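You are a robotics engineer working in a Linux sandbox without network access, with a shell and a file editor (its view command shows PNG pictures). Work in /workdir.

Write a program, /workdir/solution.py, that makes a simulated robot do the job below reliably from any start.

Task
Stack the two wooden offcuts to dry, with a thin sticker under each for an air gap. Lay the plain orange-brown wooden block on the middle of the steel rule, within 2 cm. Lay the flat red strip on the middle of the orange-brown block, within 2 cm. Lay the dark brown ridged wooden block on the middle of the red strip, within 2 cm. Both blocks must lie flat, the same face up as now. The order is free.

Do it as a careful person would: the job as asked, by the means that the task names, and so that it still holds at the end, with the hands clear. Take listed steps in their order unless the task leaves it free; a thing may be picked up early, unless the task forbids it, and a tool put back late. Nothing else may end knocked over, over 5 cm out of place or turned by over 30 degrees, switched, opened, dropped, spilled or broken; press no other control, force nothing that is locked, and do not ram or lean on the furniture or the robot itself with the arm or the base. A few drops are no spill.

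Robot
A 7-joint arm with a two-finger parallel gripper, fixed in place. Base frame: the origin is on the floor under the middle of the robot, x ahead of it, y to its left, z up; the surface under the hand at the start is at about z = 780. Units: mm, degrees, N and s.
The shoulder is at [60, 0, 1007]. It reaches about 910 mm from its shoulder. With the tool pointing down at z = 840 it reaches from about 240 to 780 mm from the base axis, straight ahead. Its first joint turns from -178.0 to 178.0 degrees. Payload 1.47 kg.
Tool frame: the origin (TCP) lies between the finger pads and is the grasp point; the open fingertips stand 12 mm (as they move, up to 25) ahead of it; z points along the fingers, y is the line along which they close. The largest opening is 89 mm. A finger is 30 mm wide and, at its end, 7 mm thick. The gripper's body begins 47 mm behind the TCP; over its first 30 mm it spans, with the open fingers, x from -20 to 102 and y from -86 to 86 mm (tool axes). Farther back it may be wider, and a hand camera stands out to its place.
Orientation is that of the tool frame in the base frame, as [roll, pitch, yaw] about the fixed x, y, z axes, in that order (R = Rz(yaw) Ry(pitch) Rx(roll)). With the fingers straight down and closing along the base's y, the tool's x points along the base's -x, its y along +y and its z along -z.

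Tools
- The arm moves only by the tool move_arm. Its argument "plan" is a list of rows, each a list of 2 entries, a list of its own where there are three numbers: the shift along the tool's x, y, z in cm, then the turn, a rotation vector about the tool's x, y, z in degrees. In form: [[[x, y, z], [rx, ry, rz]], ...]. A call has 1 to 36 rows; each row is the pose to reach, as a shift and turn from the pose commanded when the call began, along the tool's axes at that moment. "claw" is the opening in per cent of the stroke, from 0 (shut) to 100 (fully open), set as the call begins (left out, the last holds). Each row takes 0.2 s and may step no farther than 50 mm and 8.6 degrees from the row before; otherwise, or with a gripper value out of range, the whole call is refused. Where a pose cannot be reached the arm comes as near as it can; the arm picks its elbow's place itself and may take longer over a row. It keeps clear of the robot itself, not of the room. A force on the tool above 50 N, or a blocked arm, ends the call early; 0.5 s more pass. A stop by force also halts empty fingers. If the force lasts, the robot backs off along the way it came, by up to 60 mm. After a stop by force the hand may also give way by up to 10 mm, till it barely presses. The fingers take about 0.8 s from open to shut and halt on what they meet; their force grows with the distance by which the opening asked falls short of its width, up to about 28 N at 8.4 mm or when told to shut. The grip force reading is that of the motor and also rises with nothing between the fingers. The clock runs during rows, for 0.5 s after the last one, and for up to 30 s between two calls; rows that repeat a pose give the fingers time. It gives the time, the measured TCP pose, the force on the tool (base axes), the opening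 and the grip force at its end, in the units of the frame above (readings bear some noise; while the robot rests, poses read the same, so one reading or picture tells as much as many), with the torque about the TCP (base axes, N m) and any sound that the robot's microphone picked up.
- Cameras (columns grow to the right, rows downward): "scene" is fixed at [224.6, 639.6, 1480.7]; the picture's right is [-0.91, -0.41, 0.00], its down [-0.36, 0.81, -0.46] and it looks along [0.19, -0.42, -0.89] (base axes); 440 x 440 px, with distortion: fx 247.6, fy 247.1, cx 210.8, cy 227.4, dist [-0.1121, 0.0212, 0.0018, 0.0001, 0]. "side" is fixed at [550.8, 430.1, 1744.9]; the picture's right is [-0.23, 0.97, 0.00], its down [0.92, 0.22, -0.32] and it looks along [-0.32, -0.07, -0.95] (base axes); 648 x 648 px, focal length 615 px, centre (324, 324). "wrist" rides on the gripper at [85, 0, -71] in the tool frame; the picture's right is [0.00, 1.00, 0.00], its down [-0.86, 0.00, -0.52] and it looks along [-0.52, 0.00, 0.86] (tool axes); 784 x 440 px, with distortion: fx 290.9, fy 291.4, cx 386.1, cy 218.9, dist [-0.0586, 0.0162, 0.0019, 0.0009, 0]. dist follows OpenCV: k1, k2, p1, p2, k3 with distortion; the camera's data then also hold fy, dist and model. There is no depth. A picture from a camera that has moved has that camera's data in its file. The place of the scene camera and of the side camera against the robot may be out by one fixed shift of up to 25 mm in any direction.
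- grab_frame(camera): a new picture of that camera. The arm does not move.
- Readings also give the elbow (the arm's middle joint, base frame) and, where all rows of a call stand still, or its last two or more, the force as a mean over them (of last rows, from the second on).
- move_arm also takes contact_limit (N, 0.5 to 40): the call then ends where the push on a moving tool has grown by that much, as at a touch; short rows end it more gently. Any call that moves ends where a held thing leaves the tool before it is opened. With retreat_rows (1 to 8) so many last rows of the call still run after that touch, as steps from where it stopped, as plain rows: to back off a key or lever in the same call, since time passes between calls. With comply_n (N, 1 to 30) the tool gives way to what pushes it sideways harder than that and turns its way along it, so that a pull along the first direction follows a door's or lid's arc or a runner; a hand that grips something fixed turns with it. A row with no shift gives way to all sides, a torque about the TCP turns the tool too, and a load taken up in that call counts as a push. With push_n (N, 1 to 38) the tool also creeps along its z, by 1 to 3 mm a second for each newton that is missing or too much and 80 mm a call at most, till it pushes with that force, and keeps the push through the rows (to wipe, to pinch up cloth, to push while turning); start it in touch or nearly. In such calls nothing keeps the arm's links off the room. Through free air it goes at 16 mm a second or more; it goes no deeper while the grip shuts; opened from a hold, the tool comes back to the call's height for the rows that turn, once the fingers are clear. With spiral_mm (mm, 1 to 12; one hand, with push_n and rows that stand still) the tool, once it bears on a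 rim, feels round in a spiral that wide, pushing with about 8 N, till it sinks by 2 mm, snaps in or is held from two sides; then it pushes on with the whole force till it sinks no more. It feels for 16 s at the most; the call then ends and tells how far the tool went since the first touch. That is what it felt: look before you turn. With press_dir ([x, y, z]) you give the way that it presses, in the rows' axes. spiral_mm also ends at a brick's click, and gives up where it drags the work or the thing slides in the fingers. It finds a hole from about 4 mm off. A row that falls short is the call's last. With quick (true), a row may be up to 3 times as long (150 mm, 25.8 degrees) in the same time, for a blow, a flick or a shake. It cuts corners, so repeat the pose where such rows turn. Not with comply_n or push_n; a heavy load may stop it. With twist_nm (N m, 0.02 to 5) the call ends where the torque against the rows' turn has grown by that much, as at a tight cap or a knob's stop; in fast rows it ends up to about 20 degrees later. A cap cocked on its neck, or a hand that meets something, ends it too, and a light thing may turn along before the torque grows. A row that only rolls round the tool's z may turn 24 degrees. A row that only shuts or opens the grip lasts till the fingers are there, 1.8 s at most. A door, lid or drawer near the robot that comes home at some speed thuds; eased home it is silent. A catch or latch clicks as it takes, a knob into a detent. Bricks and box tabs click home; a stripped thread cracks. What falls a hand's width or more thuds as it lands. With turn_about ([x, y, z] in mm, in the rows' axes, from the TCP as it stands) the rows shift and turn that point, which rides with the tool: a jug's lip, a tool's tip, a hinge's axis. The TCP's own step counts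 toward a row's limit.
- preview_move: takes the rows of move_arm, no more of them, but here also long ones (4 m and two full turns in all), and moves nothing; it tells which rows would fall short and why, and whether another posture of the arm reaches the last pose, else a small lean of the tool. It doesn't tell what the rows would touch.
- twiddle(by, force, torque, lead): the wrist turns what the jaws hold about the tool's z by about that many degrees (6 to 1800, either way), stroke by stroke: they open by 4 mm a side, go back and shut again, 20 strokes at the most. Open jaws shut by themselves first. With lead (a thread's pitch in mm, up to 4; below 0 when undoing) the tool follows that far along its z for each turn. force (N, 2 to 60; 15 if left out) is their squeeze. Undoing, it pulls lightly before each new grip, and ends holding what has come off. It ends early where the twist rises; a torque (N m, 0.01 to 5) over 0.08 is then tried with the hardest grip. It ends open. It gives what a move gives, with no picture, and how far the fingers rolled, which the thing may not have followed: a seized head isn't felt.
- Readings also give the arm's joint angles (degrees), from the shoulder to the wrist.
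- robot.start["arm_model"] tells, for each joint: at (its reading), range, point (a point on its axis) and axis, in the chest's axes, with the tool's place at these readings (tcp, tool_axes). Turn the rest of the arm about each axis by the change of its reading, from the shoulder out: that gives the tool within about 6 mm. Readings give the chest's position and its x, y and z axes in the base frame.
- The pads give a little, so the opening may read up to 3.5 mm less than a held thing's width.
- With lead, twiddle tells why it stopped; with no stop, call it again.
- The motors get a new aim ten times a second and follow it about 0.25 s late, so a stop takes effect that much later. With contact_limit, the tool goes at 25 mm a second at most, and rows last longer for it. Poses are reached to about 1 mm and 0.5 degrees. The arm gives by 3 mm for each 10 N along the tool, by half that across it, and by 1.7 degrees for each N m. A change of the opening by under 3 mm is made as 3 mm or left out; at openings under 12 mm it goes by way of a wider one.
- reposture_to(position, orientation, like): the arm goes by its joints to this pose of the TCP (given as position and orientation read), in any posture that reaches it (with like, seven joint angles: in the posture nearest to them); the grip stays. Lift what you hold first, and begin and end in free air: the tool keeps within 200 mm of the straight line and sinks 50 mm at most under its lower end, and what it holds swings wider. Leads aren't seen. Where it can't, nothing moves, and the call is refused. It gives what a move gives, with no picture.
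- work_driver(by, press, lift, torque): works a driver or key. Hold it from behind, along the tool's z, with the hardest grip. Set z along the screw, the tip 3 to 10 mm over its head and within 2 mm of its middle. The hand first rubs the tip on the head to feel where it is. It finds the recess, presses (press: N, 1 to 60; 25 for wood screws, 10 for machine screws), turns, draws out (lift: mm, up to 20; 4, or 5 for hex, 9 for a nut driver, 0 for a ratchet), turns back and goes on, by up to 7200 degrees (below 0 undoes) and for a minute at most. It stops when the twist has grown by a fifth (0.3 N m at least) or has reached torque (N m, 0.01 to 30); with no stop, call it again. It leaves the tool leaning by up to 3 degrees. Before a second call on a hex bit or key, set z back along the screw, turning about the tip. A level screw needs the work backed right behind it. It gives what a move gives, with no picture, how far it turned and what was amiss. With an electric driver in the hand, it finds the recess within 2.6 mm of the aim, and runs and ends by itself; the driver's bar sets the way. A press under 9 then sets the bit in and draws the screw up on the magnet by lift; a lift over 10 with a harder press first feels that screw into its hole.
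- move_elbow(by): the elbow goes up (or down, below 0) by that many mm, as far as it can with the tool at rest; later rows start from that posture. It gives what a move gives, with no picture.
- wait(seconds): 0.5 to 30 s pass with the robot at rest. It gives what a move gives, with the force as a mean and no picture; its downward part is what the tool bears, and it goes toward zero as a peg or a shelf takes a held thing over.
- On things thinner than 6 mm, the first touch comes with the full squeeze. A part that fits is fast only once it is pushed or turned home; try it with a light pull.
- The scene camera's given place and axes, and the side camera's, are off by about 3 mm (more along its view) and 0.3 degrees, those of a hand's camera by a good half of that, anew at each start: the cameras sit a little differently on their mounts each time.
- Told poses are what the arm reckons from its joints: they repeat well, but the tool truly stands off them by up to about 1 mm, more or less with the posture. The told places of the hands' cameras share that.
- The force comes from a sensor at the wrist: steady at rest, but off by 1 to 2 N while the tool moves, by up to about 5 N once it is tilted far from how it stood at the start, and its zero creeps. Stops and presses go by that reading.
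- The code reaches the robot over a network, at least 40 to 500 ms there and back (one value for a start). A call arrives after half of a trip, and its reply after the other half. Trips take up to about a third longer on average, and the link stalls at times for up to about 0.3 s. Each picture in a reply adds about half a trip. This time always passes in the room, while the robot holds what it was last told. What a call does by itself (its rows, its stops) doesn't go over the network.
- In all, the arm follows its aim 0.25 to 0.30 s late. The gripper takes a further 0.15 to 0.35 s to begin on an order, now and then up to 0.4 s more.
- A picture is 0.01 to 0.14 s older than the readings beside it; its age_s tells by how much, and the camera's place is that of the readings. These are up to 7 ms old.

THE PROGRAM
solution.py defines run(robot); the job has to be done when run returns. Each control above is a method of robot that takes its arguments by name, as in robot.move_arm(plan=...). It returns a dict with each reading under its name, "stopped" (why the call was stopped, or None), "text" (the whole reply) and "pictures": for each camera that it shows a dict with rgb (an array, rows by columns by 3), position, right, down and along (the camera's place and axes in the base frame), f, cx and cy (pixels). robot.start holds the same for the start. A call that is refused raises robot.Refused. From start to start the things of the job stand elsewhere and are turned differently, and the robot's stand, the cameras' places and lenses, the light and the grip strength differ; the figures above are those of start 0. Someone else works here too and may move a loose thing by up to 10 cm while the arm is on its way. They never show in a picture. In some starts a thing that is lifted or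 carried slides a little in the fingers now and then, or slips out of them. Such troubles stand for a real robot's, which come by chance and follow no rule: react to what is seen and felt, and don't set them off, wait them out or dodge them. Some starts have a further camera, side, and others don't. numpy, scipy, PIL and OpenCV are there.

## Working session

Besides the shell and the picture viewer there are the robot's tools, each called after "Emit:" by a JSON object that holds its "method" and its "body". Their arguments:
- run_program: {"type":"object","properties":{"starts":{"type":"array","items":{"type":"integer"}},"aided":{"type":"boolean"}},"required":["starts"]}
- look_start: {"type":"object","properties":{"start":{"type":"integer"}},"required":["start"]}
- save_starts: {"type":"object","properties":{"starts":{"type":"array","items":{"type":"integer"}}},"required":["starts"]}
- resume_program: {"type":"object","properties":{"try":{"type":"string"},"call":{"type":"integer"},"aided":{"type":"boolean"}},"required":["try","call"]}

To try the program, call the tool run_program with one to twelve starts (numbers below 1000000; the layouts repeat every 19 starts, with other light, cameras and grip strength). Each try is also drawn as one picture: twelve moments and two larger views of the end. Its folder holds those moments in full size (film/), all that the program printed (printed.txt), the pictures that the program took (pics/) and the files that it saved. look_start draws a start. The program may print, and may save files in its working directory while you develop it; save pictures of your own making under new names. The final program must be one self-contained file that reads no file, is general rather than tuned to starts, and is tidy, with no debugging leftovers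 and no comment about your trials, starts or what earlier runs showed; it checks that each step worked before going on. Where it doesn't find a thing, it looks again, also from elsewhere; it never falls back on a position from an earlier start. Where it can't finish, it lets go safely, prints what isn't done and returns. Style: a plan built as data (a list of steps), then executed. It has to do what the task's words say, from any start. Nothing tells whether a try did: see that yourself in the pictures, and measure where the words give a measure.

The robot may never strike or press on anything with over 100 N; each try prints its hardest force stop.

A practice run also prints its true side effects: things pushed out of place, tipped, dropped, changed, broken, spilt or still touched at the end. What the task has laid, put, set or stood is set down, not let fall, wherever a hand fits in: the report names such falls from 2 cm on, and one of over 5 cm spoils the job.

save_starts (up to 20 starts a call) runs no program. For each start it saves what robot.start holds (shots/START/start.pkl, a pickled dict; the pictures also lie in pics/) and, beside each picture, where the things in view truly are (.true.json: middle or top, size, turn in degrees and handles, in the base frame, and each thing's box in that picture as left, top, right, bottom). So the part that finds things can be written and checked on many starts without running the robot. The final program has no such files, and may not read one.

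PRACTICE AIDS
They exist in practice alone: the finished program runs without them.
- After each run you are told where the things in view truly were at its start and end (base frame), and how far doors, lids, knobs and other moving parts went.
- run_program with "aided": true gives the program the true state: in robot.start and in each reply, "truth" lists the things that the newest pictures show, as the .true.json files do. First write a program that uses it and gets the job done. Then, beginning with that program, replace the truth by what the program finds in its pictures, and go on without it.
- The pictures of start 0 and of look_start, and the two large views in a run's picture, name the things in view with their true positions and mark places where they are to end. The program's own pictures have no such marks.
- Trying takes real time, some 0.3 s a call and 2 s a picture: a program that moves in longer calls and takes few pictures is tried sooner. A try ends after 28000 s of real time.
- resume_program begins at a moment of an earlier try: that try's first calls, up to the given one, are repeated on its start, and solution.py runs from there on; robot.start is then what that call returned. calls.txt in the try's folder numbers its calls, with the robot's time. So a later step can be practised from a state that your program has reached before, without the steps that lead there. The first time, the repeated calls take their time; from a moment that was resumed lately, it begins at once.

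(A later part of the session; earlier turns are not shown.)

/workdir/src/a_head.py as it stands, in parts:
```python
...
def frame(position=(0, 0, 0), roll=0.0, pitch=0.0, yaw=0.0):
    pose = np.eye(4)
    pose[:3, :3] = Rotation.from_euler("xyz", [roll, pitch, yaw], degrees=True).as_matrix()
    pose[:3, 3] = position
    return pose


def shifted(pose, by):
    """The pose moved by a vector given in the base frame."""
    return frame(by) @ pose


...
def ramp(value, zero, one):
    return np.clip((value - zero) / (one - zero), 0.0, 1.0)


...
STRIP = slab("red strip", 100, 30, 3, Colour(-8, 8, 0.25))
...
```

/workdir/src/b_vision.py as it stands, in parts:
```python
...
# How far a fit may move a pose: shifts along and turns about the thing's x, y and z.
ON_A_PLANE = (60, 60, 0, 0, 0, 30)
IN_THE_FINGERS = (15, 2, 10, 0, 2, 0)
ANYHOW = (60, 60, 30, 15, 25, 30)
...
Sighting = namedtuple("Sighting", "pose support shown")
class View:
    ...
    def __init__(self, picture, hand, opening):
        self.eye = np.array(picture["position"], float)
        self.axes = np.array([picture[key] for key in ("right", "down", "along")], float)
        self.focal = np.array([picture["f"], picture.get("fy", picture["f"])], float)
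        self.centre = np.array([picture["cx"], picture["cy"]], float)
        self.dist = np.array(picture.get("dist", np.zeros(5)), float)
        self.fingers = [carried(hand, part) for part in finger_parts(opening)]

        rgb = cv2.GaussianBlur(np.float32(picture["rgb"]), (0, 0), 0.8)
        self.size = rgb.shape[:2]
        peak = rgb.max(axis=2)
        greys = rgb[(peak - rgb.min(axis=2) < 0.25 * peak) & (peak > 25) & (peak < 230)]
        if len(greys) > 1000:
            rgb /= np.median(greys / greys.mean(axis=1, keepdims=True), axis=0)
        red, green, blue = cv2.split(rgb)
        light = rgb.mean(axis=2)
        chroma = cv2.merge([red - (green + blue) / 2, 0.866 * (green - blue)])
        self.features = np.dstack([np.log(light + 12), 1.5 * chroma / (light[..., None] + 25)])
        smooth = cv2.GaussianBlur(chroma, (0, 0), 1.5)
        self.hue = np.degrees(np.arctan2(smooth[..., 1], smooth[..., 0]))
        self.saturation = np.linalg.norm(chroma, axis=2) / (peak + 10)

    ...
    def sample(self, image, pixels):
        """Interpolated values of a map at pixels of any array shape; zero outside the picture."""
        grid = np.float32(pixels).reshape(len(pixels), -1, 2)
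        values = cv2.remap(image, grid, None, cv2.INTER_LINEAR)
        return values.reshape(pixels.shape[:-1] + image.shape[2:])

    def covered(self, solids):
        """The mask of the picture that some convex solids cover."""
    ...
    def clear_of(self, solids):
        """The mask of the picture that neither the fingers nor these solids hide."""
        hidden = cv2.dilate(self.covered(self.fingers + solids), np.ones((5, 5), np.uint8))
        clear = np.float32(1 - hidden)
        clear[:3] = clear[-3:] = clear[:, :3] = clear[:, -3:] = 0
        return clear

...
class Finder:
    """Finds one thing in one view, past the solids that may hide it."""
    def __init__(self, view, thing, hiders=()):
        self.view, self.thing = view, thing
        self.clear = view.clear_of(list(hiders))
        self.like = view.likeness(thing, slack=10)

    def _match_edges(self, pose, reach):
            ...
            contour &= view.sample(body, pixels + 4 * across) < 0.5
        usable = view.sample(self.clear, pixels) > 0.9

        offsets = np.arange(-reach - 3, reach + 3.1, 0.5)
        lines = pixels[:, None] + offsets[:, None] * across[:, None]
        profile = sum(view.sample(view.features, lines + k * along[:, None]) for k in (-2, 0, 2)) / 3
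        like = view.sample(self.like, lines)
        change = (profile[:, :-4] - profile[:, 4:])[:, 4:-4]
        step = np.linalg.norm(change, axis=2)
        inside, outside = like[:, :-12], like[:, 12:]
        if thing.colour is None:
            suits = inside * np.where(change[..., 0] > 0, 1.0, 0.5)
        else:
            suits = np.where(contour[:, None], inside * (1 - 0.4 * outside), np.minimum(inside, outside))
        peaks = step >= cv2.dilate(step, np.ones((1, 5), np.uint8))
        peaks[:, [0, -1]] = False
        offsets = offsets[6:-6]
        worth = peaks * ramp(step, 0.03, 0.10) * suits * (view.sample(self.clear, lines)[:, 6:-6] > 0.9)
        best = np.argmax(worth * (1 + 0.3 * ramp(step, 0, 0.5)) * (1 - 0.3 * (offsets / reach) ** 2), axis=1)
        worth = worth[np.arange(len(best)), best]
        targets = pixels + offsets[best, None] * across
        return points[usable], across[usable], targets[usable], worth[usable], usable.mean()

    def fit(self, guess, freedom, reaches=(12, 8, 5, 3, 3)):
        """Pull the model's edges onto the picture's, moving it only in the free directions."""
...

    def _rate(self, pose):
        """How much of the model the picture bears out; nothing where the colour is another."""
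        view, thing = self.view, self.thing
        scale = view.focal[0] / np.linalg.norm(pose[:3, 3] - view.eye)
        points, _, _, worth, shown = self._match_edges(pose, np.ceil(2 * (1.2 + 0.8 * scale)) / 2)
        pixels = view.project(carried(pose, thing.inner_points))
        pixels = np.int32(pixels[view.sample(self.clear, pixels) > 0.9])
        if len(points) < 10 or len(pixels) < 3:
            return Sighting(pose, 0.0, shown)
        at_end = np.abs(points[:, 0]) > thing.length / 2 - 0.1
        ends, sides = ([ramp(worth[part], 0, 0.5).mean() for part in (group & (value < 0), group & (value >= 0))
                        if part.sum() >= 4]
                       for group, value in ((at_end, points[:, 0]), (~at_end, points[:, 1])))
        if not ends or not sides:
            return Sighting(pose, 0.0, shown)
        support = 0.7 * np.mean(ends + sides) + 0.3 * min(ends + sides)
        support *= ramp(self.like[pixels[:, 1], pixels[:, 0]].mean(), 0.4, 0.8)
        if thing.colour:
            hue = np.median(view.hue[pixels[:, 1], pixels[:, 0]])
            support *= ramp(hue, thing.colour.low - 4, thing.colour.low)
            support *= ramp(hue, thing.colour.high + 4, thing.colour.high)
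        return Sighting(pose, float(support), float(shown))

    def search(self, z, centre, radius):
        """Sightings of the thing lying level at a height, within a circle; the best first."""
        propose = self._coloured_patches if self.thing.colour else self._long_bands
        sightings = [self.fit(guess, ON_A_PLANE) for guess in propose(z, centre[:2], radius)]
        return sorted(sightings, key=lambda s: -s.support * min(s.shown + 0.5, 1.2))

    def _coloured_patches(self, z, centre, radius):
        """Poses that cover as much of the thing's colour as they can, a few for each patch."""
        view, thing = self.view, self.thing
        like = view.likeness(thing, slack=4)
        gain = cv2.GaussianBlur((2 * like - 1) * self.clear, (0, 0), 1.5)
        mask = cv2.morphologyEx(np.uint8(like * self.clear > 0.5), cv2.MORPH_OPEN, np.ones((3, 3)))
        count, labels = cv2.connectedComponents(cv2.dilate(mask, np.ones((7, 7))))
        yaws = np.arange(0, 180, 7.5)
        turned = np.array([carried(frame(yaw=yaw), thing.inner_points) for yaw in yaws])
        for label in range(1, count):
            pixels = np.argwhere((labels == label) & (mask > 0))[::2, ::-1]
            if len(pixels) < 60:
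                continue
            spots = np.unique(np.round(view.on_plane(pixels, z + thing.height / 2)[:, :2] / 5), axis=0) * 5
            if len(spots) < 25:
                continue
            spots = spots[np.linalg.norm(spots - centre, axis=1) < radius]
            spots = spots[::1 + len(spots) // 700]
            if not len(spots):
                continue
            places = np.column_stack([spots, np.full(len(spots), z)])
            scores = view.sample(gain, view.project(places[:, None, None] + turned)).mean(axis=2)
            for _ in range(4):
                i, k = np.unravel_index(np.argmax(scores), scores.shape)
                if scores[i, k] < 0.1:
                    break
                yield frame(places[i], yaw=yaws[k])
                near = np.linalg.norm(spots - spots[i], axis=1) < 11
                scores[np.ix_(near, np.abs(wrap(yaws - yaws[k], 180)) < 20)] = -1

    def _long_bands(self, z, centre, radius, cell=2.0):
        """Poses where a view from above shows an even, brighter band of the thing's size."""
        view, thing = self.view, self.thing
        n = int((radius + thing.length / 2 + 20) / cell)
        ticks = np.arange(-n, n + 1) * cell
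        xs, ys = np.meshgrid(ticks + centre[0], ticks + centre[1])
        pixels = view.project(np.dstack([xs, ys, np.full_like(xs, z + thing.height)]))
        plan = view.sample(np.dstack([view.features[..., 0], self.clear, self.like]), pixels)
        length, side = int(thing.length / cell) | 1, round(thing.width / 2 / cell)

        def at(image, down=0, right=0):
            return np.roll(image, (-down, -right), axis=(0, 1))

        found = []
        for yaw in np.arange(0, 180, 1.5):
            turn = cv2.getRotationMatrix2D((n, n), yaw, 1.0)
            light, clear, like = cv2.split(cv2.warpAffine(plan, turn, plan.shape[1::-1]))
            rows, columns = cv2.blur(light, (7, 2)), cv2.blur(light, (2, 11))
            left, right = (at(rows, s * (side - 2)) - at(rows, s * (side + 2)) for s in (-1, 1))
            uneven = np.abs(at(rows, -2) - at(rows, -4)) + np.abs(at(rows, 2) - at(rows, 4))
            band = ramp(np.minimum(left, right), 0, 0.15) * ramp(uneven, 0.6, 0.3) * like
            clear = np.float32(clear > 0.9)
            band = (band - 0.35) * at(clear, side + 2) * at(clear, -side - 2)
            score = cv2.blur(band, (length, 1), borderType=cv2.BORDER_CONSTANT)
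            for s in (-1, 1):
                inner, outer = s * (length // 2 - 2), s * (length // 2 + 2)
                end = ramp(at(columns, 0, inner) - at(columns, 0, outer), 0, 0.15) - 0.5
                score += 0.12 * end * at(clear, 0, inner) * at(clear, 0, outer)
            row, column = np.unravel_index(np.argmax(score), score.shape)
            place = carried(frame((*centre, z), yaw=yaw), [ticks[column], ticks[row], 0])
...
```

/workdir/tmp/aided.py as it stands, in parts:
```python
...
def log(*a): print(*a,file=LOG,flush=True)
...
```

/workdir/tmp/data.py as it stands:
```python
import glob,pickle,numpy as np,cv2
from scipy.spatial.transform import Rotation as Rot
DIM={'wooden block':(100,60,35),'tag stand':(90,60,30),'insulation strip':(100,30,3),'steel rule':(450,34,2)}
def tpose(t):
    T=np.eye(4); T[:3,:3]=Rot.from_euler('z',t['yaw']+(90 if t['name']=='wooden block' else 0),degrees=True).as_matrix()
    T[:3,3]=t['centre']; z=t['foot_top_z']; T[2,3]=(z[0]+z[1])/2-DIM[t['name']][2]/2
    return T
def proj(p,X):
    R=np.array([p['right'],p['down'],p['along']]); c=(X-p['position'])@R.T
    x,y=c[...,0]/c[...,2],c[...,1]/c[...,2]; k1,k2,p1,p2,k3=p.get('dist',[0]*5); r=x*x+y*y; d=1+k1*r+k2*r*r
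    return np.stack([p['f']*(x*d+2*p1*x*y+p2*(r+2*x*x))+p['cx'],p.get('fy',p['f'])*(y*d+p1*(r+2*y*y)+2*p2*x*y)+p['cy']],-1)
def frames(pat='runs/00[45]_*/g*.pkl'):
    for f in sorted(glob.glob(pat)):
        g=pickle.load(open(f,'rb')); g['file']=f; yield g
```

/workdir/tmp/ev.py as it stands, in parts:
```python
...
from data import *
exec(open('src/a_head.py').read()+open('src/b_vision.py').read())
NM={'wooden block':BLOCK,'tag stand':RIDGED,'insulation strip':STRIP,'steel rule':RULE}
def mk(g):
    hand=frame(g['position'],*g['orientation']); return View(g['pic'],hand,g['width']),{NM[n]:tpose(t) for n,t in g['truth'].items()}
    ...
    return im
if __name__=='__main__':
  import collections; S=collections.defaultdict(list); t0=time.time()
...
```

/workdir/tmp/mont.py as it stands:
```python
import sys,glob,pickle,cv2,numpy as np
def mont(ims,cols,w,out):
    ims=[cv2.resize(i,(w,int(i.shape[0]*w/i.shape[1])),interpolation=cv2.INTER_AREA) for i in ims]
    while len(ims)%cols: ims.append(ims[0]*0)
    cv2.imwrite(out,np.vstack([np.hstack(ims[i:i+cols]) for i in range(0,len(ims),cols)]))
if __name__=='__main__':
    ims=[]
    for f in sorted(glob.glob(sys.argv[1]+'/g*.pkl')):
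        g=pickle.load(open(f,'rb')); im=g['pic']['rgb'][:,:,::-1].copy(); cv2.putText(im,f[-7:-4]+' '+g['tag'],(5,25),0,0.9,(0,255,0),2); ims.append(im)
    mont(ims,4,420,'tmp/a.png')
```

View /workdir/tmp/a.png

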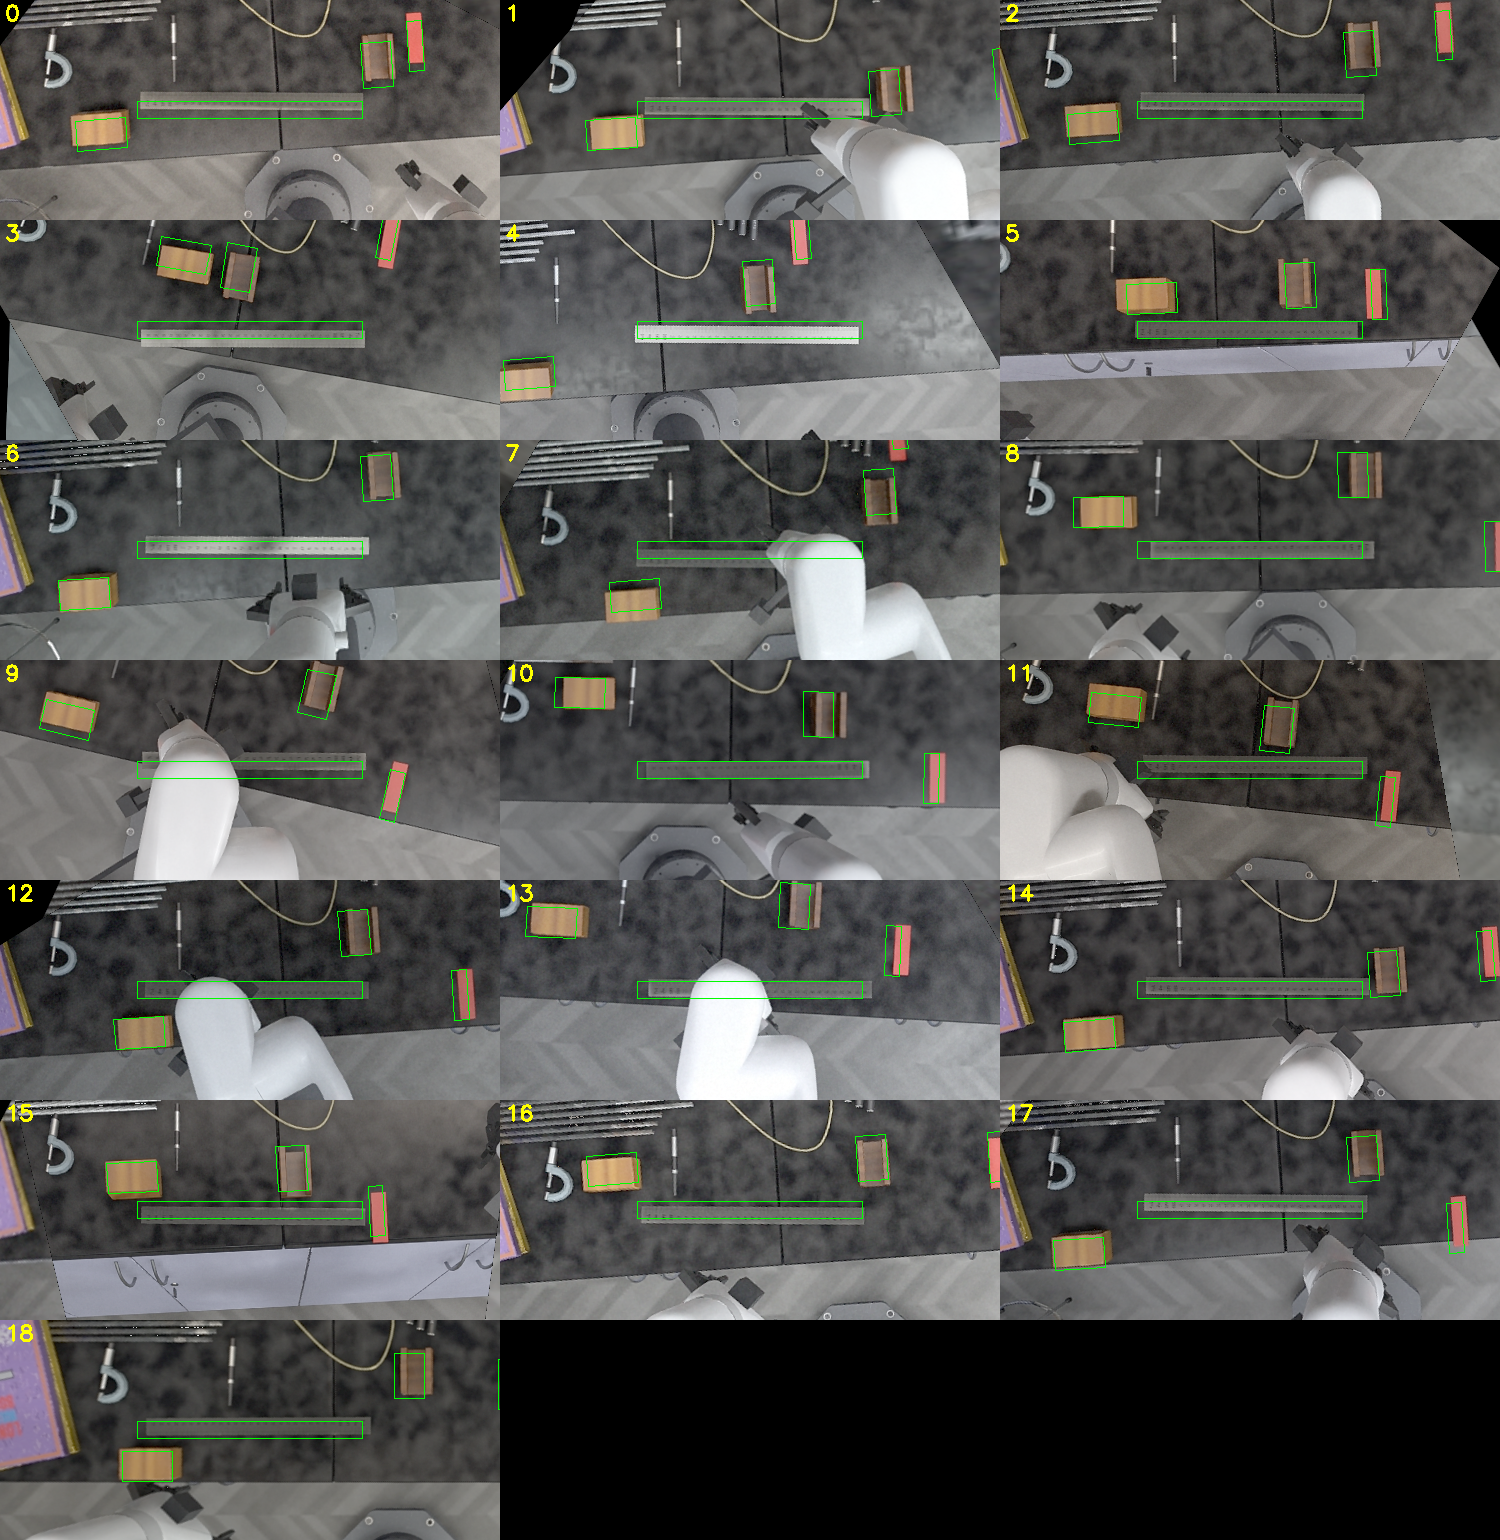

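```bash
cd /workdir && python - <<'EOF'
s=open('src/b_vision.py').read()
s=s.replace("ON_A_PLANE = (60, 60, 0, 0, 0, 30)","ON_A_PLANE = (60, 60, 3, 0, 0, 30)")
s=s.replace("""        self.features = np.dstack([np.log(light + 12), 1.5 * chroma / (light[..., None] + 25)])
""","""        self.features = np.dstack([light + 12, chroma])
""")
s=s.replace("""        step = np.linalg.norm(change, axis=2)
        inside""","""        step = np.linalg.norm(change, axis=2)
        contrast = step / profile[:, 6:-6, 0].clip(12)
        inside""")
s=s.replace("""worth = peaks * ramp(step, 0.03, 0.10) * suits * (view.sample(self.clear, lines)[:, 6:-6] > 0.9)
        best = np.argmax(worth * (1 + 0.3 * ramp(step, 0, 0.5)) * (1 - 0.3 * (offsets / reach) ** 2), axis=1)""",
"""worth = peaks * ramp(contrast, 0.03, 0.10) * suits * (view.sample(self.clear, lines)[:, 6:-6] > 0.9)
        best = np.argmax(worth * (1 + 0.3 * ramp(contrast, 0, 0.5)) * (1 - 0.3 * (offsets / reach) ** 2), axis=1)""")
s=s.replace("""    def _rate(self, pose):""","""    def fit_level(self, guess):
        \"\"\"Fit the thing lying level at the guess's height, where its size must come out right.\"\"\"
        pose, support, shown = self.fit(guess, ON_A_PLANE)
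        ray = pose[:3, 3] - self.view.eye
        excess = (guess[2, 3] - pose[2, 3]) / ray[2]
        return Sighting(shifted(pose, excess * ray), support * ramp(abs(excess), 0.08, 0.04), shown)

    def _rate(self, pose):""")
s=s.replace("sightings = [self.fit(guess, ON_A_PLANE) for guess in propose(z, centre[:2], radius)]\n        return sorted(sightings, key=lambda s: -s.support * min(s.shown + 0.5, 1.2))",
 "sightings = [self.fit_level(guess) for guess in propose(z, centre[:2], radius)]\n        return sorted(sightings, key=lambda s: -s.support * (1 + s.shown))")
s=s.replace("np.dstack([view.features[..., 0], self.clear, self.like])","np.dstack([np.log(view.features[..., 0]), self.clear, self.like])")
s=s.replace("""        self.clear = view.clear_of(list(hiders))
""","""        self.clear = view.clear_of(list(hiders))
        self.behind = view.covered(hiders)
""")
s=s.replace("""        mask = cv2.morphologyEx(np.uint8(like * self.clear > 0.5), cv2.MORPH_OPEN, np.ones((3, 3)))
""","""        mask = cv2.morphologyEx(np.uint8(like * self.clear > 0.5), cv2.MORPH_OPEN, np.ones((3, 3)))
        mask |= self.behind
""")
open('src/b_vision.py','w').write(s)
EOF
(python tmp/ev.py hover,rule,lost > tmp/e1.txt 2>&1 &  python tmp/ev.py laid,end,held > tmp/e2.txt 2>&1; wait); cat tmp/e1.txt tmp/e2.txt | cut -c1-170
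```

```text
start0/g002.pkl rule steel rule [-0.   0.8  0. ] -0.6 sup 1.00 shown 1.00 | truth 0.86 1.00 wrong 0.75
start4/g002.pkl rule steel rule [-0.9  0.4  0. ] -0.5 sup 1.00 shown 1.00 | truth 0.49 1.00 wrong 0.73
start1/g002.pkl rule steel rule [0.1 1.9 0. ] -0.4 sup 1.00 shown 1.00 | truth 0.73 0.99 wrong 0.70
start13/g002.pkl rule steel rule [-1.   1.5  0. ] -0.1 sup 1.00 shown 1.00 | truth 0.97 1.00 wrong 0.61
start14/g002.pkl rule steel rule [-203.5    3.2    0. ] -0.4 sup 0.83 shown 0.81 | truth 0.33 1.00 wrong 0.83
start2/g002.pkl rule steel rule [-1.3  2.4  0. ] -0.5 sup 1.00 shown 1.00 | truth 0.39 1.00 wrong 0.78
start9/g011.pkl lost insulation strip red strip [14.6  2.1  0. ] 2.9 sup 1.00 shown 0.60 | truth 0.35 0.72 wrong 1.00
start9/g012.pkl hover insulation strip red strip [19.1  2.5  0. ] 3.8 sup 0.66 shown 0.57 | truth 0.15 0.71 wrong 0.67
('hover', 'dark ridged block') 17 / 17 err max [3.52 2.25 0.   0.61] sup min/med 0.76 0.83 shown min 0.93 wrong max 0.33 t 0.55
('hover', 'orange-brown block') 21 / 21 err max [3.73 1.91 0.   0.54] sup min/med 0.94 1.00 shown min 0.90 wrong max 0.51 t 0.43
('hover', 'red strip') 24 / 25 err max [4.69 2.48 0.   0.43] sup min/med 1.00 1.00 shown min 1.00 wrong max 0.67 t 0.19
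('lost', 'red strip') 6 / 7 err max [3.2  2.02 0.   0.37] sup min/med 1.00 1.00 shown min 1.00 wrong max 1.00 t 0.19
('rule', 'steel rule') 15 / 16 err max [2.48 4.22 0.   0.57] sup min/med 0.98 1.00 shown min 1.00 wrong max 0.83 t 1.91
start0/g018.pkl end steel rule [-0.1 -0.1  0. ] -0.5 sup 1.00 shown 0.67 | truth 0.99 0.68 wrong 0.68
start11/g018.pkl end orange-brown block [-0.2 -0.2  0. ] -0.1 sup 0.00 shown 0.35 | truth 0.00 0.36 wrong 0.00
start16/g018.pkl end steel rule [-0.5  0.4  0. ] -0.3 sup 0.99 shown 0.66 | truth 0.99 0.67 wrong 0.73
start4/g020.pkl end steel rule [28.   0.6  0. ] -0.5 sup 0.78 shown 0.68 | truth 0.81 0.65 wrong 0.85
start1/g018.pkl end steel rule [0.7 0.9 0. ] -0.4 sup 1.00 shown 0.67 | truth 0.83 0.67 wrong 0.73
start10/g028.pkl end steel rule [ 2.1 -0.7  0. ] 0.3 sup 1.00 shown 0.67 | truth 1.00 0.67 wrong 0.72
start12/g028.pkl end steel rule [ 2.1 -0.1  0. ] 0.1 sup 1.00 shown 0.67 | truth 1.00 0.67 wrong 0.68
start13/g018.pkl end steel rule [-1.8  0.8  0. ] -0.2 sup 1.00 shown 0.69 | truth 1.00 0.70 wrong 0.75
start14/g022.pkl end steel rule [-0.3  1.8  0. ] 0.6 sup 1.00 shown 0.68 | truth 0.36 0.67 wrong 0.69
start2/g018.pkl end steel rule [-0.9  1.2  0. ] -0.5 sup 0.99 shown 0.67 | truth 0.67 0.69 wrong 1.00
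start2/g018.pkl end orange-brown block [-507.7 -200.  -782. ] -41.0 sup 0.00 shown 0.00 | truth 0.31 0.42 wrong 0.00
start3/g024.pkl end steel rule [-0.5  2.1  0. ] -0.1 sup 1.00 shown 0.64 | truth 0.94 0.64 wrong 0.71
start5/g018.pkl end steel rule [0.1 2.6 0. ] -0.1 sup 1.00 shown 0.64 | truth 0.56 0.65 wrong 0.77
start6/g004.pkl held wooden block orange-brown block [-6.5  1.  -6.1] 0.0 sup 1.00 shown 0.76 | truth 0.03 0.76 wrong 0.00
start6/g009.pkl held insulation strip red strip [-4.5  0.4 -5.2] 0.0 sup 1.00 shown 0.67 | truth 0.35 0.65 wrong 0.00
start6/g013.pkl held insulation strip red strip [-4.5  0.3 -4.6] 0.0 sup 1.00 shown 0.67 | truth 0.52 0.65 wrong 0.00
start6/g022.pkl end steel rule [34.1 -3.2  0. ] -0.3 sup 0.63 shown 0.72 | truth 0.37 0.67 wrong 0.63
start7/g019.pkl end steel rule [-1.2 -0.9  0. ] -0.3 sup 0.99 shown 0.68 | truth 0.94 0.69 wrong 0.64
start8/g020.pkl end orange-brown block [-448.7  -63.  -782. ] -44.0 sup 0.00 shown 0.00 | truth 0.05 0.41 wrong 0.00
start9/g013.pkl held insulation strip red strip [3. 0. 7.] 0.0 sup 0.00 shown 0.47 | truth 0.00 0.51 wrong 0.00
('end', 'dark ridged block') 16 / 16 err max [3.78 4.01 0.   0.91] sup min/med 0.78 0.86 shown min 1.00 wrong max 0.31 t 0.49
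('end', 'orange-brown block') 3 / 16 err max [1.93 2.05 0.   0.24] sup min/med 0.00 0.69 shown min 0.35 wrong max 0.00 t 0.37
('end', 'red strip') 16 / 16 err max [3.73 3.05 0.   0.85] sup min/med 1.00 1.00 shown min 0.33 wrong max 0.00 t 0.20
('end', 'steel rule') 14 / 16 err max [4.44 3.14 0.   0.59] sup min/med 0.99 1.00 shown min 0.64 wrong max 1.00 t 1.69
('held', 'dark ridged block') 16 / 16 err max [4.39 2.37 4.94 0.  ] sup min/med 0.86 0.90 shown min 0.87 wrong max 0.00 t 0.09
('held', 'orange-brown block') 15 / 16 err max [4.56 1.83 5.33 0.  ] sup min/med 0.80 0.93 shown min 0.74 wrong max 0.00 t 0.05
('held', 'red strip') 20 / 23 err max [3.94 2.32 3.81 0.  ] sup min/med 0.96 1.00 shown min 0.62 wrong max 0.00 t 0.04
('laid', 'dark ridged block') 16 / 16 err max [4.27 2.54 0.   0.56] sup min/med 0.73 0.83 shown min 1.00 wrong max 0.35 t 0.49
('laid', 'orange-brown block') 32 / 32 err max [4.06 4.16 0.   0.78] sup min/med 0.94 1.00 shown min 0.73 wrong max 0.29 t 0.47
('laid', 'red strip') 32 / 32 err max [3.83 4.12 0.   0.7 ] sup min/med 0.93 1.00 shown min 0.36 wrong max 0.32 t 0.17
('laid', 'steel rule') 16 / 16 err max [2.68 4.21 0.   0.56] sup min/med 0.68 1.00 shown min 0.75 wrong max 0.59 t 1.68
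```

```bash
cd /workdir && python - <<'EOF'
import sys; sys.path.insert(0,'tmp')
exec(open('tmp/ev.py').read().split("if __name__")[0])
from mont import mont
ims=[]
for f in ['14/g002','4/g020','6/g022','2/g018','9/g011','9/g012']:
    g=next(frames('runs/*_start'+f+'.pkl')); im=g['pic']['rgb'][:,:,::-1].copy(); cv2.putText(im,f,(5,25),0,.8,(0,255,0),2); ims.append(im)
mont(ims,2,784,'tmp/a.png')
EOF
```

```text
(no output)
```

View /workdir/tmp/a.png

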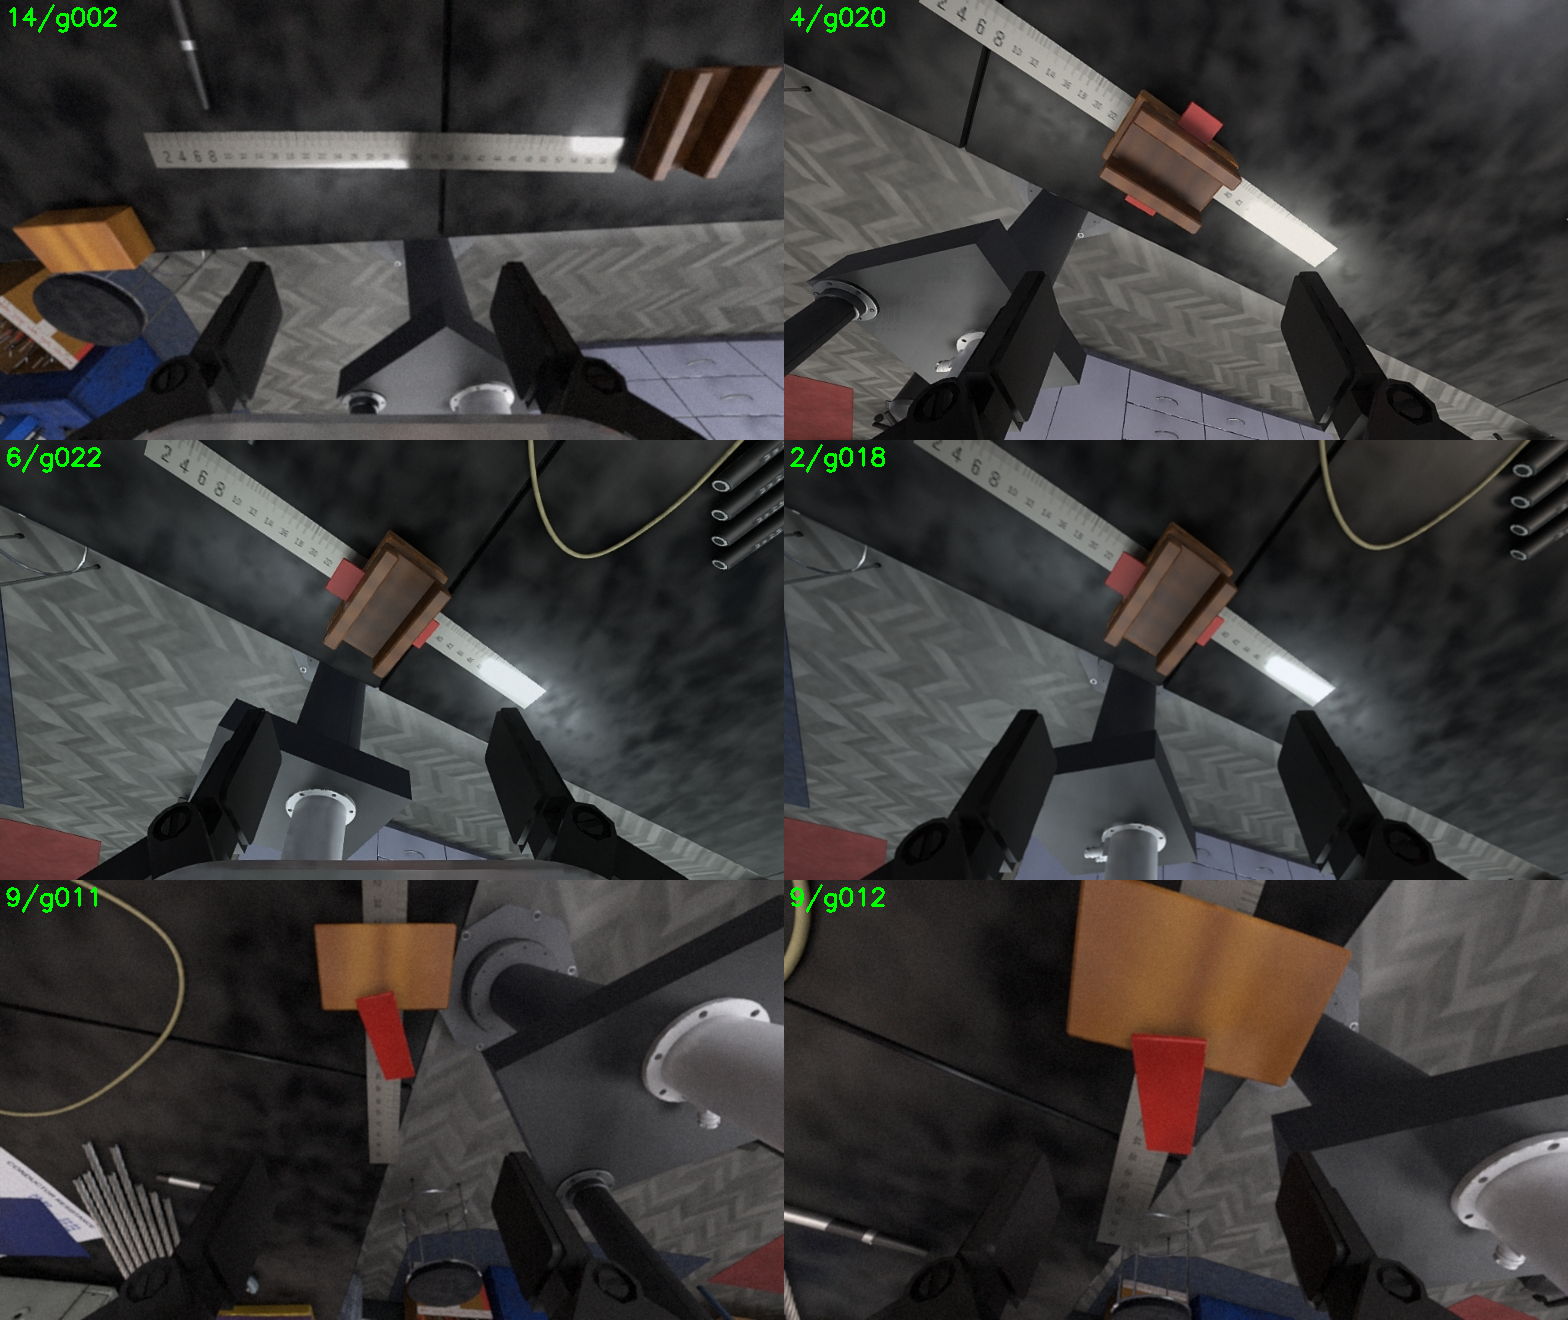

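```bash
cd /workdir && python - <<'EOF'
s=open('src/b_vision.py').read()
s=s.replace("""            band = ramp(np.minimum(left, right), 0, 0.15) * ramp(uneven, 0.6, 0.3) * like
""","""            rim = np.minimum(left, right)
            band = ramp(rim, 0, 0.15) * ramp(uneven - rim / 2, 0.5, 0.2) * like
""")
s=s.replace("def _long_bands(self, z, centre, radius, cell=2.0):","def _long_bands(self, z, centre, radius, cell=2.43):")
s=s.replace("for yaw in np.arange(0, 180, 1.5):","for yaw in np.arange(0, 180, 2.0):")
s=s.replace("uneven = np.abs(at(rows, -2) - at(rows, -4)) + np.abs(at(rows, 2) - at(rows, 4))","uneven = sum(np.abs(at(rows, 2 * s) - at(rows, 4 * s)) for s in (-1, 1))")
open('src/b_vision.py','w').write(s)
EOF
cat > tmp/tilt.py <<'EOF'
import sys; sys.path.insert(0,'tmp')
exec(open('tmp/ev.py').read().split("if __name__")[0])
for g in frames():
    if not g['tag'] in('lost insulation strip','hover insulation strip'): continue
    v,W=mk(g); T=W[STRIP]; f=Finder(v,STRIP); t=time.time(); out=[]
    for z in (780,800,817):
        for s in f.search(z,T[:3,3],130)[:1]:
            out.append(('L',s))
            if z==800:
              for p in (-22,0,22): out.append(('T',f.fit(s.pose@frame(pitch=p),ANYHOW,(20,14,10,7,5,3,3))))
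    print(g['file'][9:],g['truth']['insulation strip']['tilt'],' | '.join('%s %.2f %s p%.0f r%.0f'%(k,s.support,(s.pose[:3,3]-T[:3,3]).round().astype(int),np.degrees(np.arcsin(s.pose[2,0])),np.degrees(np.arcsin(s.pose[2,1]))) for k,s in out if s.support>.55))
EOF
(python tmp/ev.py survey,rule > tmp/e1.txt 2>&1 &  python tmp/tilt.py > tmp/e2.txt 2>&1; wait); cat tmp/e1.txt tmp/e2.txt | cut -c1-200
```

```text
start0/g002.pkl rule steel rule [-0.   0.8  0. ] -0.6 sup 1.00 shown 1.00 | truth 0.86 1.00 wrong 0.76
start4/g000.pkl survey orange-brown block [51.2  2.8  0. ] 1.2 sup 0.86 shown 0.42 | truth 0.38 0.62 wrong 0.86
start1/g000.pkl survey red strip [ 0.4 -2.8  0. ] 0.2 sup 1.00 shown 1.00 | truth 0.52 1.00 wrong 0.84
start1/g002.pkl rule steel rule [0.  1.9 0. ] -0.4 sup 1.00 shown 1.00 | truth 0.73 0.99 wrong 0.70
start10/g000.pkl survey red strip [2.3 1.7 0. ] -0.3 sup 0.54 shown 1.00 | truth 0.94 1.00 wrong 0.00
start13/g002.pkl rule steel rule [-1.   1.5  0. ] -0.1 sup 1.00 shown 1.00 | truth 0.97 1.00 wrong 0.63
start14/g000.pkl survey orange-brown block [-6.7 -3.3  0. ] 0.7 sup 0.92 shown 1.00 | truth 0.22 0.92 wrong 0.72
start14/g001.pkl survey red strip [26.7  4.2  0. ] -3.7 sup 0.31 shown 0.68 | truth 0.00 0.56 wrong 0.31
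start3/g002.pkl rule steel rule [0.3 3.2 0. ] -0.2 sup 1.00 shown 1.00 | truth 0.40 1.00 wrong 0.71
start6/g000.pkl survey red strip [1.2 8.2 0. ] 0.3 sup 0.52 shown 1.00 | truth 0.22 1.00 wrong 0.00
start6/g002.pkl rule steel rule [-0.9 -2.4  0. ] -0.3 sup 1.00 shown 1.00 | truth 0.23 1.00 wrong 0.66
start7/g001.pkl survey red strip [-0.9  0.8  0. ] -2.6 sup 1.00 shown 0.32 | truth 0.47 0.31 wrong 0.71
start8/g001.pkl survey steel rule [-2.   4.1  0. ] 0.1 sup 1.00 shown 0.91 | truth 0.37 0.91 wrong 0.75
start9/g001.pkl survey steel rule [ 1.2 -1.7  0. ] -0.4 sup 1.00 shown 0.51 | truth 0.98 0.53 wrong 0.76
start9/g002.pkl rule steel rule [ 0.8 -0.6  0. ] -0.4 sup 0.98 shown 1.00 | truth 0.49 1.00 wrong 0.64
('rule', 'steel rule') 16 / 16 err max [2.45 4.23 0.   0.58] sup min/med 0.68 1.00 shown min 1.00 wrong max 0.76 t 1.06
('survey', 'dark ridged block') 31 / 32 err max [4.33 8.51 0.   1.27] sup min/med 0.76 0.85 shown min 0.59 wrong max 0.43 t 0.77
('survey', 'orange-brown block') 27 / 32 err max [8.75 3.56 0.   1.47] sup min/med 0.69 0.91 shown min 0.44 wrong max 0.86 t 0.66
('survey', 'red strip') 26 / 32 err max [5.61 8.19 0.   2.59] sup min/med 0.52 1.00 shown min 0.32 wrong max 0.84 t 0.16
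('survey', 'steel rule') 32 / 32 err max [3.93 4.08 0.   0.68] sup min/med 0.99 1.00 shown min 0.42 wrong max 0.76 t 2.53
start0/g008.pkl 0 L 1.00 [0 1 0] p0 r0 | T 1.00 [0 1 1] p1 r1 | T 1.00 [0 1 1] p1 r1 | T 1.00 [0 1 0] p1 r1
start11/g008.pkl 0 L 1.00 [1 0 0] p0 r0 | T 1.00 [ 0 -1 -2] p1 r1 | T 1.00 [ 0 -1 -2] p1 r1 | T 1.00 [ 0 -1 -2] p1 r1
start16/g008.pkl 0 L 1.00 [-1  0  0] p0 r0 | T 1.00 [0 1 3] p1 r1 | T 1.00 [0 1 3] p1 r-0 | T 1.00 [0 1 3] p1 r1
start4/g010.pkl 0 L 1.00 [-1 -1  0] p0 r0 | T 1.00 [0 0 3] p-0 r0 | T 1.00 [0 0 3] p-0 r-0 | T 1.00 [0 0 2] p-1 r-0
start1/g008.pkl 0 L 1.00 [1 0 0] p0 r0 | T 1.00 [1 0 0] p0 r0 | T 1.00 [1 0 0] p0 r0 | T 1.00 [1 0 0] p0 r0
start10/g010.pkl 0 L 1.00 [1 1 0] p0 r0 | T 1.00 [ 1  0 -2] p0 r-1 | T 1.00 [ 1  0 -2] p0 r-1 | T 1.00 [ 1  0 -2] p0 r-0
start10/g011.pkl 0 L 1.00 [2 0 0] p0 r0 | T 1.00 [ 1  0 -2] p1 r0 | T 1.00 [ 1  0 -2] p1 r0 | T 1.00 [ 1  0 -2] p0 r1
start10/g013.pkl 0 L 1.00 [1 1 0] p0 r0 | T 1.00 [ 1  0 -1] p0 r-1 | T 1.00 [ 1  0 -2] p0 r-1 | T 1.00 [ 1  0 -1] p0 r-1
start10/g017.pkl 0 T 1.00 [ 1 -1 -4] p1 r-0 | T 1.00 [ 1 -1 -4] p1 r-0 | T 1.00 [ 1 -1 -3] p0 r-1 | L 1.00 [ 2 -2  0] p0 r0
start10/g018.pkl 0 L 0.56 [  5  -6 -17] p0 r0 | T 1.00 [ 0 -1 -2] p0 r-1 | T 1.00 [ 0 -1 -2] p1 r0 | T 1.00 [ 0 -1 -3] p1 r0 | L 1.00 [-1  0  0] p0 r0
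start12/g010.pkl 0 L 1.00 [ 0 -1  0] p0 r0 | T 1.00 [1 0 1] p1 r0 | T 1.00 [1 0 1] p1 r1 | T 1.00 [1 0 1] p0 r0
start12/g013.pkl 1 L 1.00 [ 0 -2 -1] p0 r0 | T 1.00 [-1 -1  0] p1 r6 | T 1.00 [ 0 -2 -1] p-0 r6 | T 1.00 [ 1 -2 -3] p-2 r5
start12/g014.pkl 1 L 1.00 [-1 -2 -1] p0 r0 | T 1.00 [-1 -1  1] p1 r1 | T 1.00 [-1 -1  1] p1 r1 | T 1.00 [-1 -1  1] p1 r1
start12/g017.pkl 2 L 1.00 [ 0 -2 -2] p0 r0 | T 1.00 [-1 -1  1] p1 r5 | T 1.00 [-1 -1  1] p2 r5 | T 1.00 [ 0 -2 -3] p-1 r4
start12/g018.pkl 2 L 1.00 [ 0 -2 -2] p0 r0 | T 1.00 [ 0 -1  0] p1 r0 | T 1.00 [ 0 -1  0] p1 r1 | T 1.00 [ 0 -1  0] p1 r1
start13/g008.pkl 0 L 1.00 [2 1 0] p0 r0 | T 1.00 [ 1  1 -2] p-0 r0 | T 1.00 [ 1  1 -2] p-0 r1 | T 1.00 [ 1  1 -2] p-0 r0
start14/g008.pkl 0 L 1.00 [2 1 0] p0 r0 | T 1.00 [ 0  0 -3] p1 r0 | T 1.00 [ 0  0 -3] p1 r0 | T 1.00 [ 0  0 -3] p1 r1
start14/g011.pkl 0 L 1.00 [-1  0 -2] p0 r0 | T 1.00 [-1 -1 -3] p2 r0 | T 1.00 [-1 -1 -3] p2 r1 | T 1.00 [-1 -1 -4] p2 r-0
start14/g012.pkl 0 L 1.00 [ 0  0 -2] p0 r0 | T 1.00 [ 0 -1 -5] p1 r-2 | T 1.00 [ 0 -1 -5] p1 r-2 | T 1.00 [ 0 -1 -5] p1 r-2
start2/g008.pkl 0 L 1.00 [0 2 0] p0 r0 | T 1.00 [1 3 3] p1 r1 | T 1.00 [1 3 3] p1 r1 | T 1.00 [1 3 3] p1 r-0
start3/g008.pkl 0 L 1.00 [-2 -1  0] p0 r0 | T 1.00 [-2 -2 -2] p0 r0 | T 1.00 [-2 -2 -2] p-0 r0 | T 1.00 [-2 -2 -2] p-0 r1
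start3/g011.pkl 180 L 1.00 [-2 -3 -2] p0 r0 | T 1.00 [-2 -3 -1] p1 r0 | T 1.00 [-2 -3 -2] p0 r1 | T 1.00 [-2 -3 -2] p-0 r-0
start3/g012.pkl 180 L 1.00 [ 0 -2 -2] p0 r0 | T 1.00 [ 0 -3 -2] p-0 r-0 | T 1.00 [ 0 -3 -2] p-0 r-0 | T 1.00 [ 0 -3 -2] p-0 r1
start5/g008.pkl 0 L 1.00 [1 1 0] p0 r0 | T 1.00 [1 1 1] p0 r-1 | T 1.00 [1 1 1] p0 r0 | T 1.00 [1 1 1] p0 r1
start6/g008.pkl 0 L 1.00 [-2  0  0] p0 r0 | T 1.00 [-5  1 -5] p-0 r0 | T 1.00 [-5  1 -5] p-0 r-0 | T 1.00 [-5  1 -5] p-1 r-0
start6/g011.pkl 0 L 1.00 [-3 -3  0] p0 r0 | T 1.00 [-3 -5 -4] p1 r6 | T 1.00 [-3 -5 -6] p-1 r5 | T 1.00 [-3 -5 -6] p-1 r6
start6/g012.pkl 0 L 1.00 [-3  0  0] p0 r0 | T 1.00 [-6  0 -5] p0 r1 | T 1.00 [-6  0 -5] p0 r0 | T 1.00 [-6  0 -5] p0 r-1
start7/g009.pkl 0 L 1.00 [-1  1  0] p0 r0 | T 1.00 [-2  1 -2] p1 r1 | T 1.00 [-2  0 -2] p1 r0 | T 1.00 [-2  0 -2] p0 r0
start8/g010.pkl 0 L 1.00 [-2 -5  0] p0 r0 | T 1.00 [-2 -5  0] p0 r-1 | T 1.00 [-2 -5  0] p0 r-1 | T 1.00 [-2 -5  0] p0 r-1
start9/g008.pkl 0 L 1.00 [-2  0  0] p0 r0 | T 1.00 [0 1 4] p1 r0 | T 1.00 [0 1 4] p1 r-0 | T 1.00 [0 1 4] p1 r0
start9/g011.pkl 24 T 1.00 [2 1 2] p-23 r6 | T 1.00 [2 0 2] p-24 r6 | T 1.00 [3 0 3] p-24 r6
start9/g012.pkl 24 T 1.00 [0 1 1] p-24 r5 | T 1.00 [2 0 2] p-23 r6 | T 1.00 [2 0 2] p-23 r6
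```

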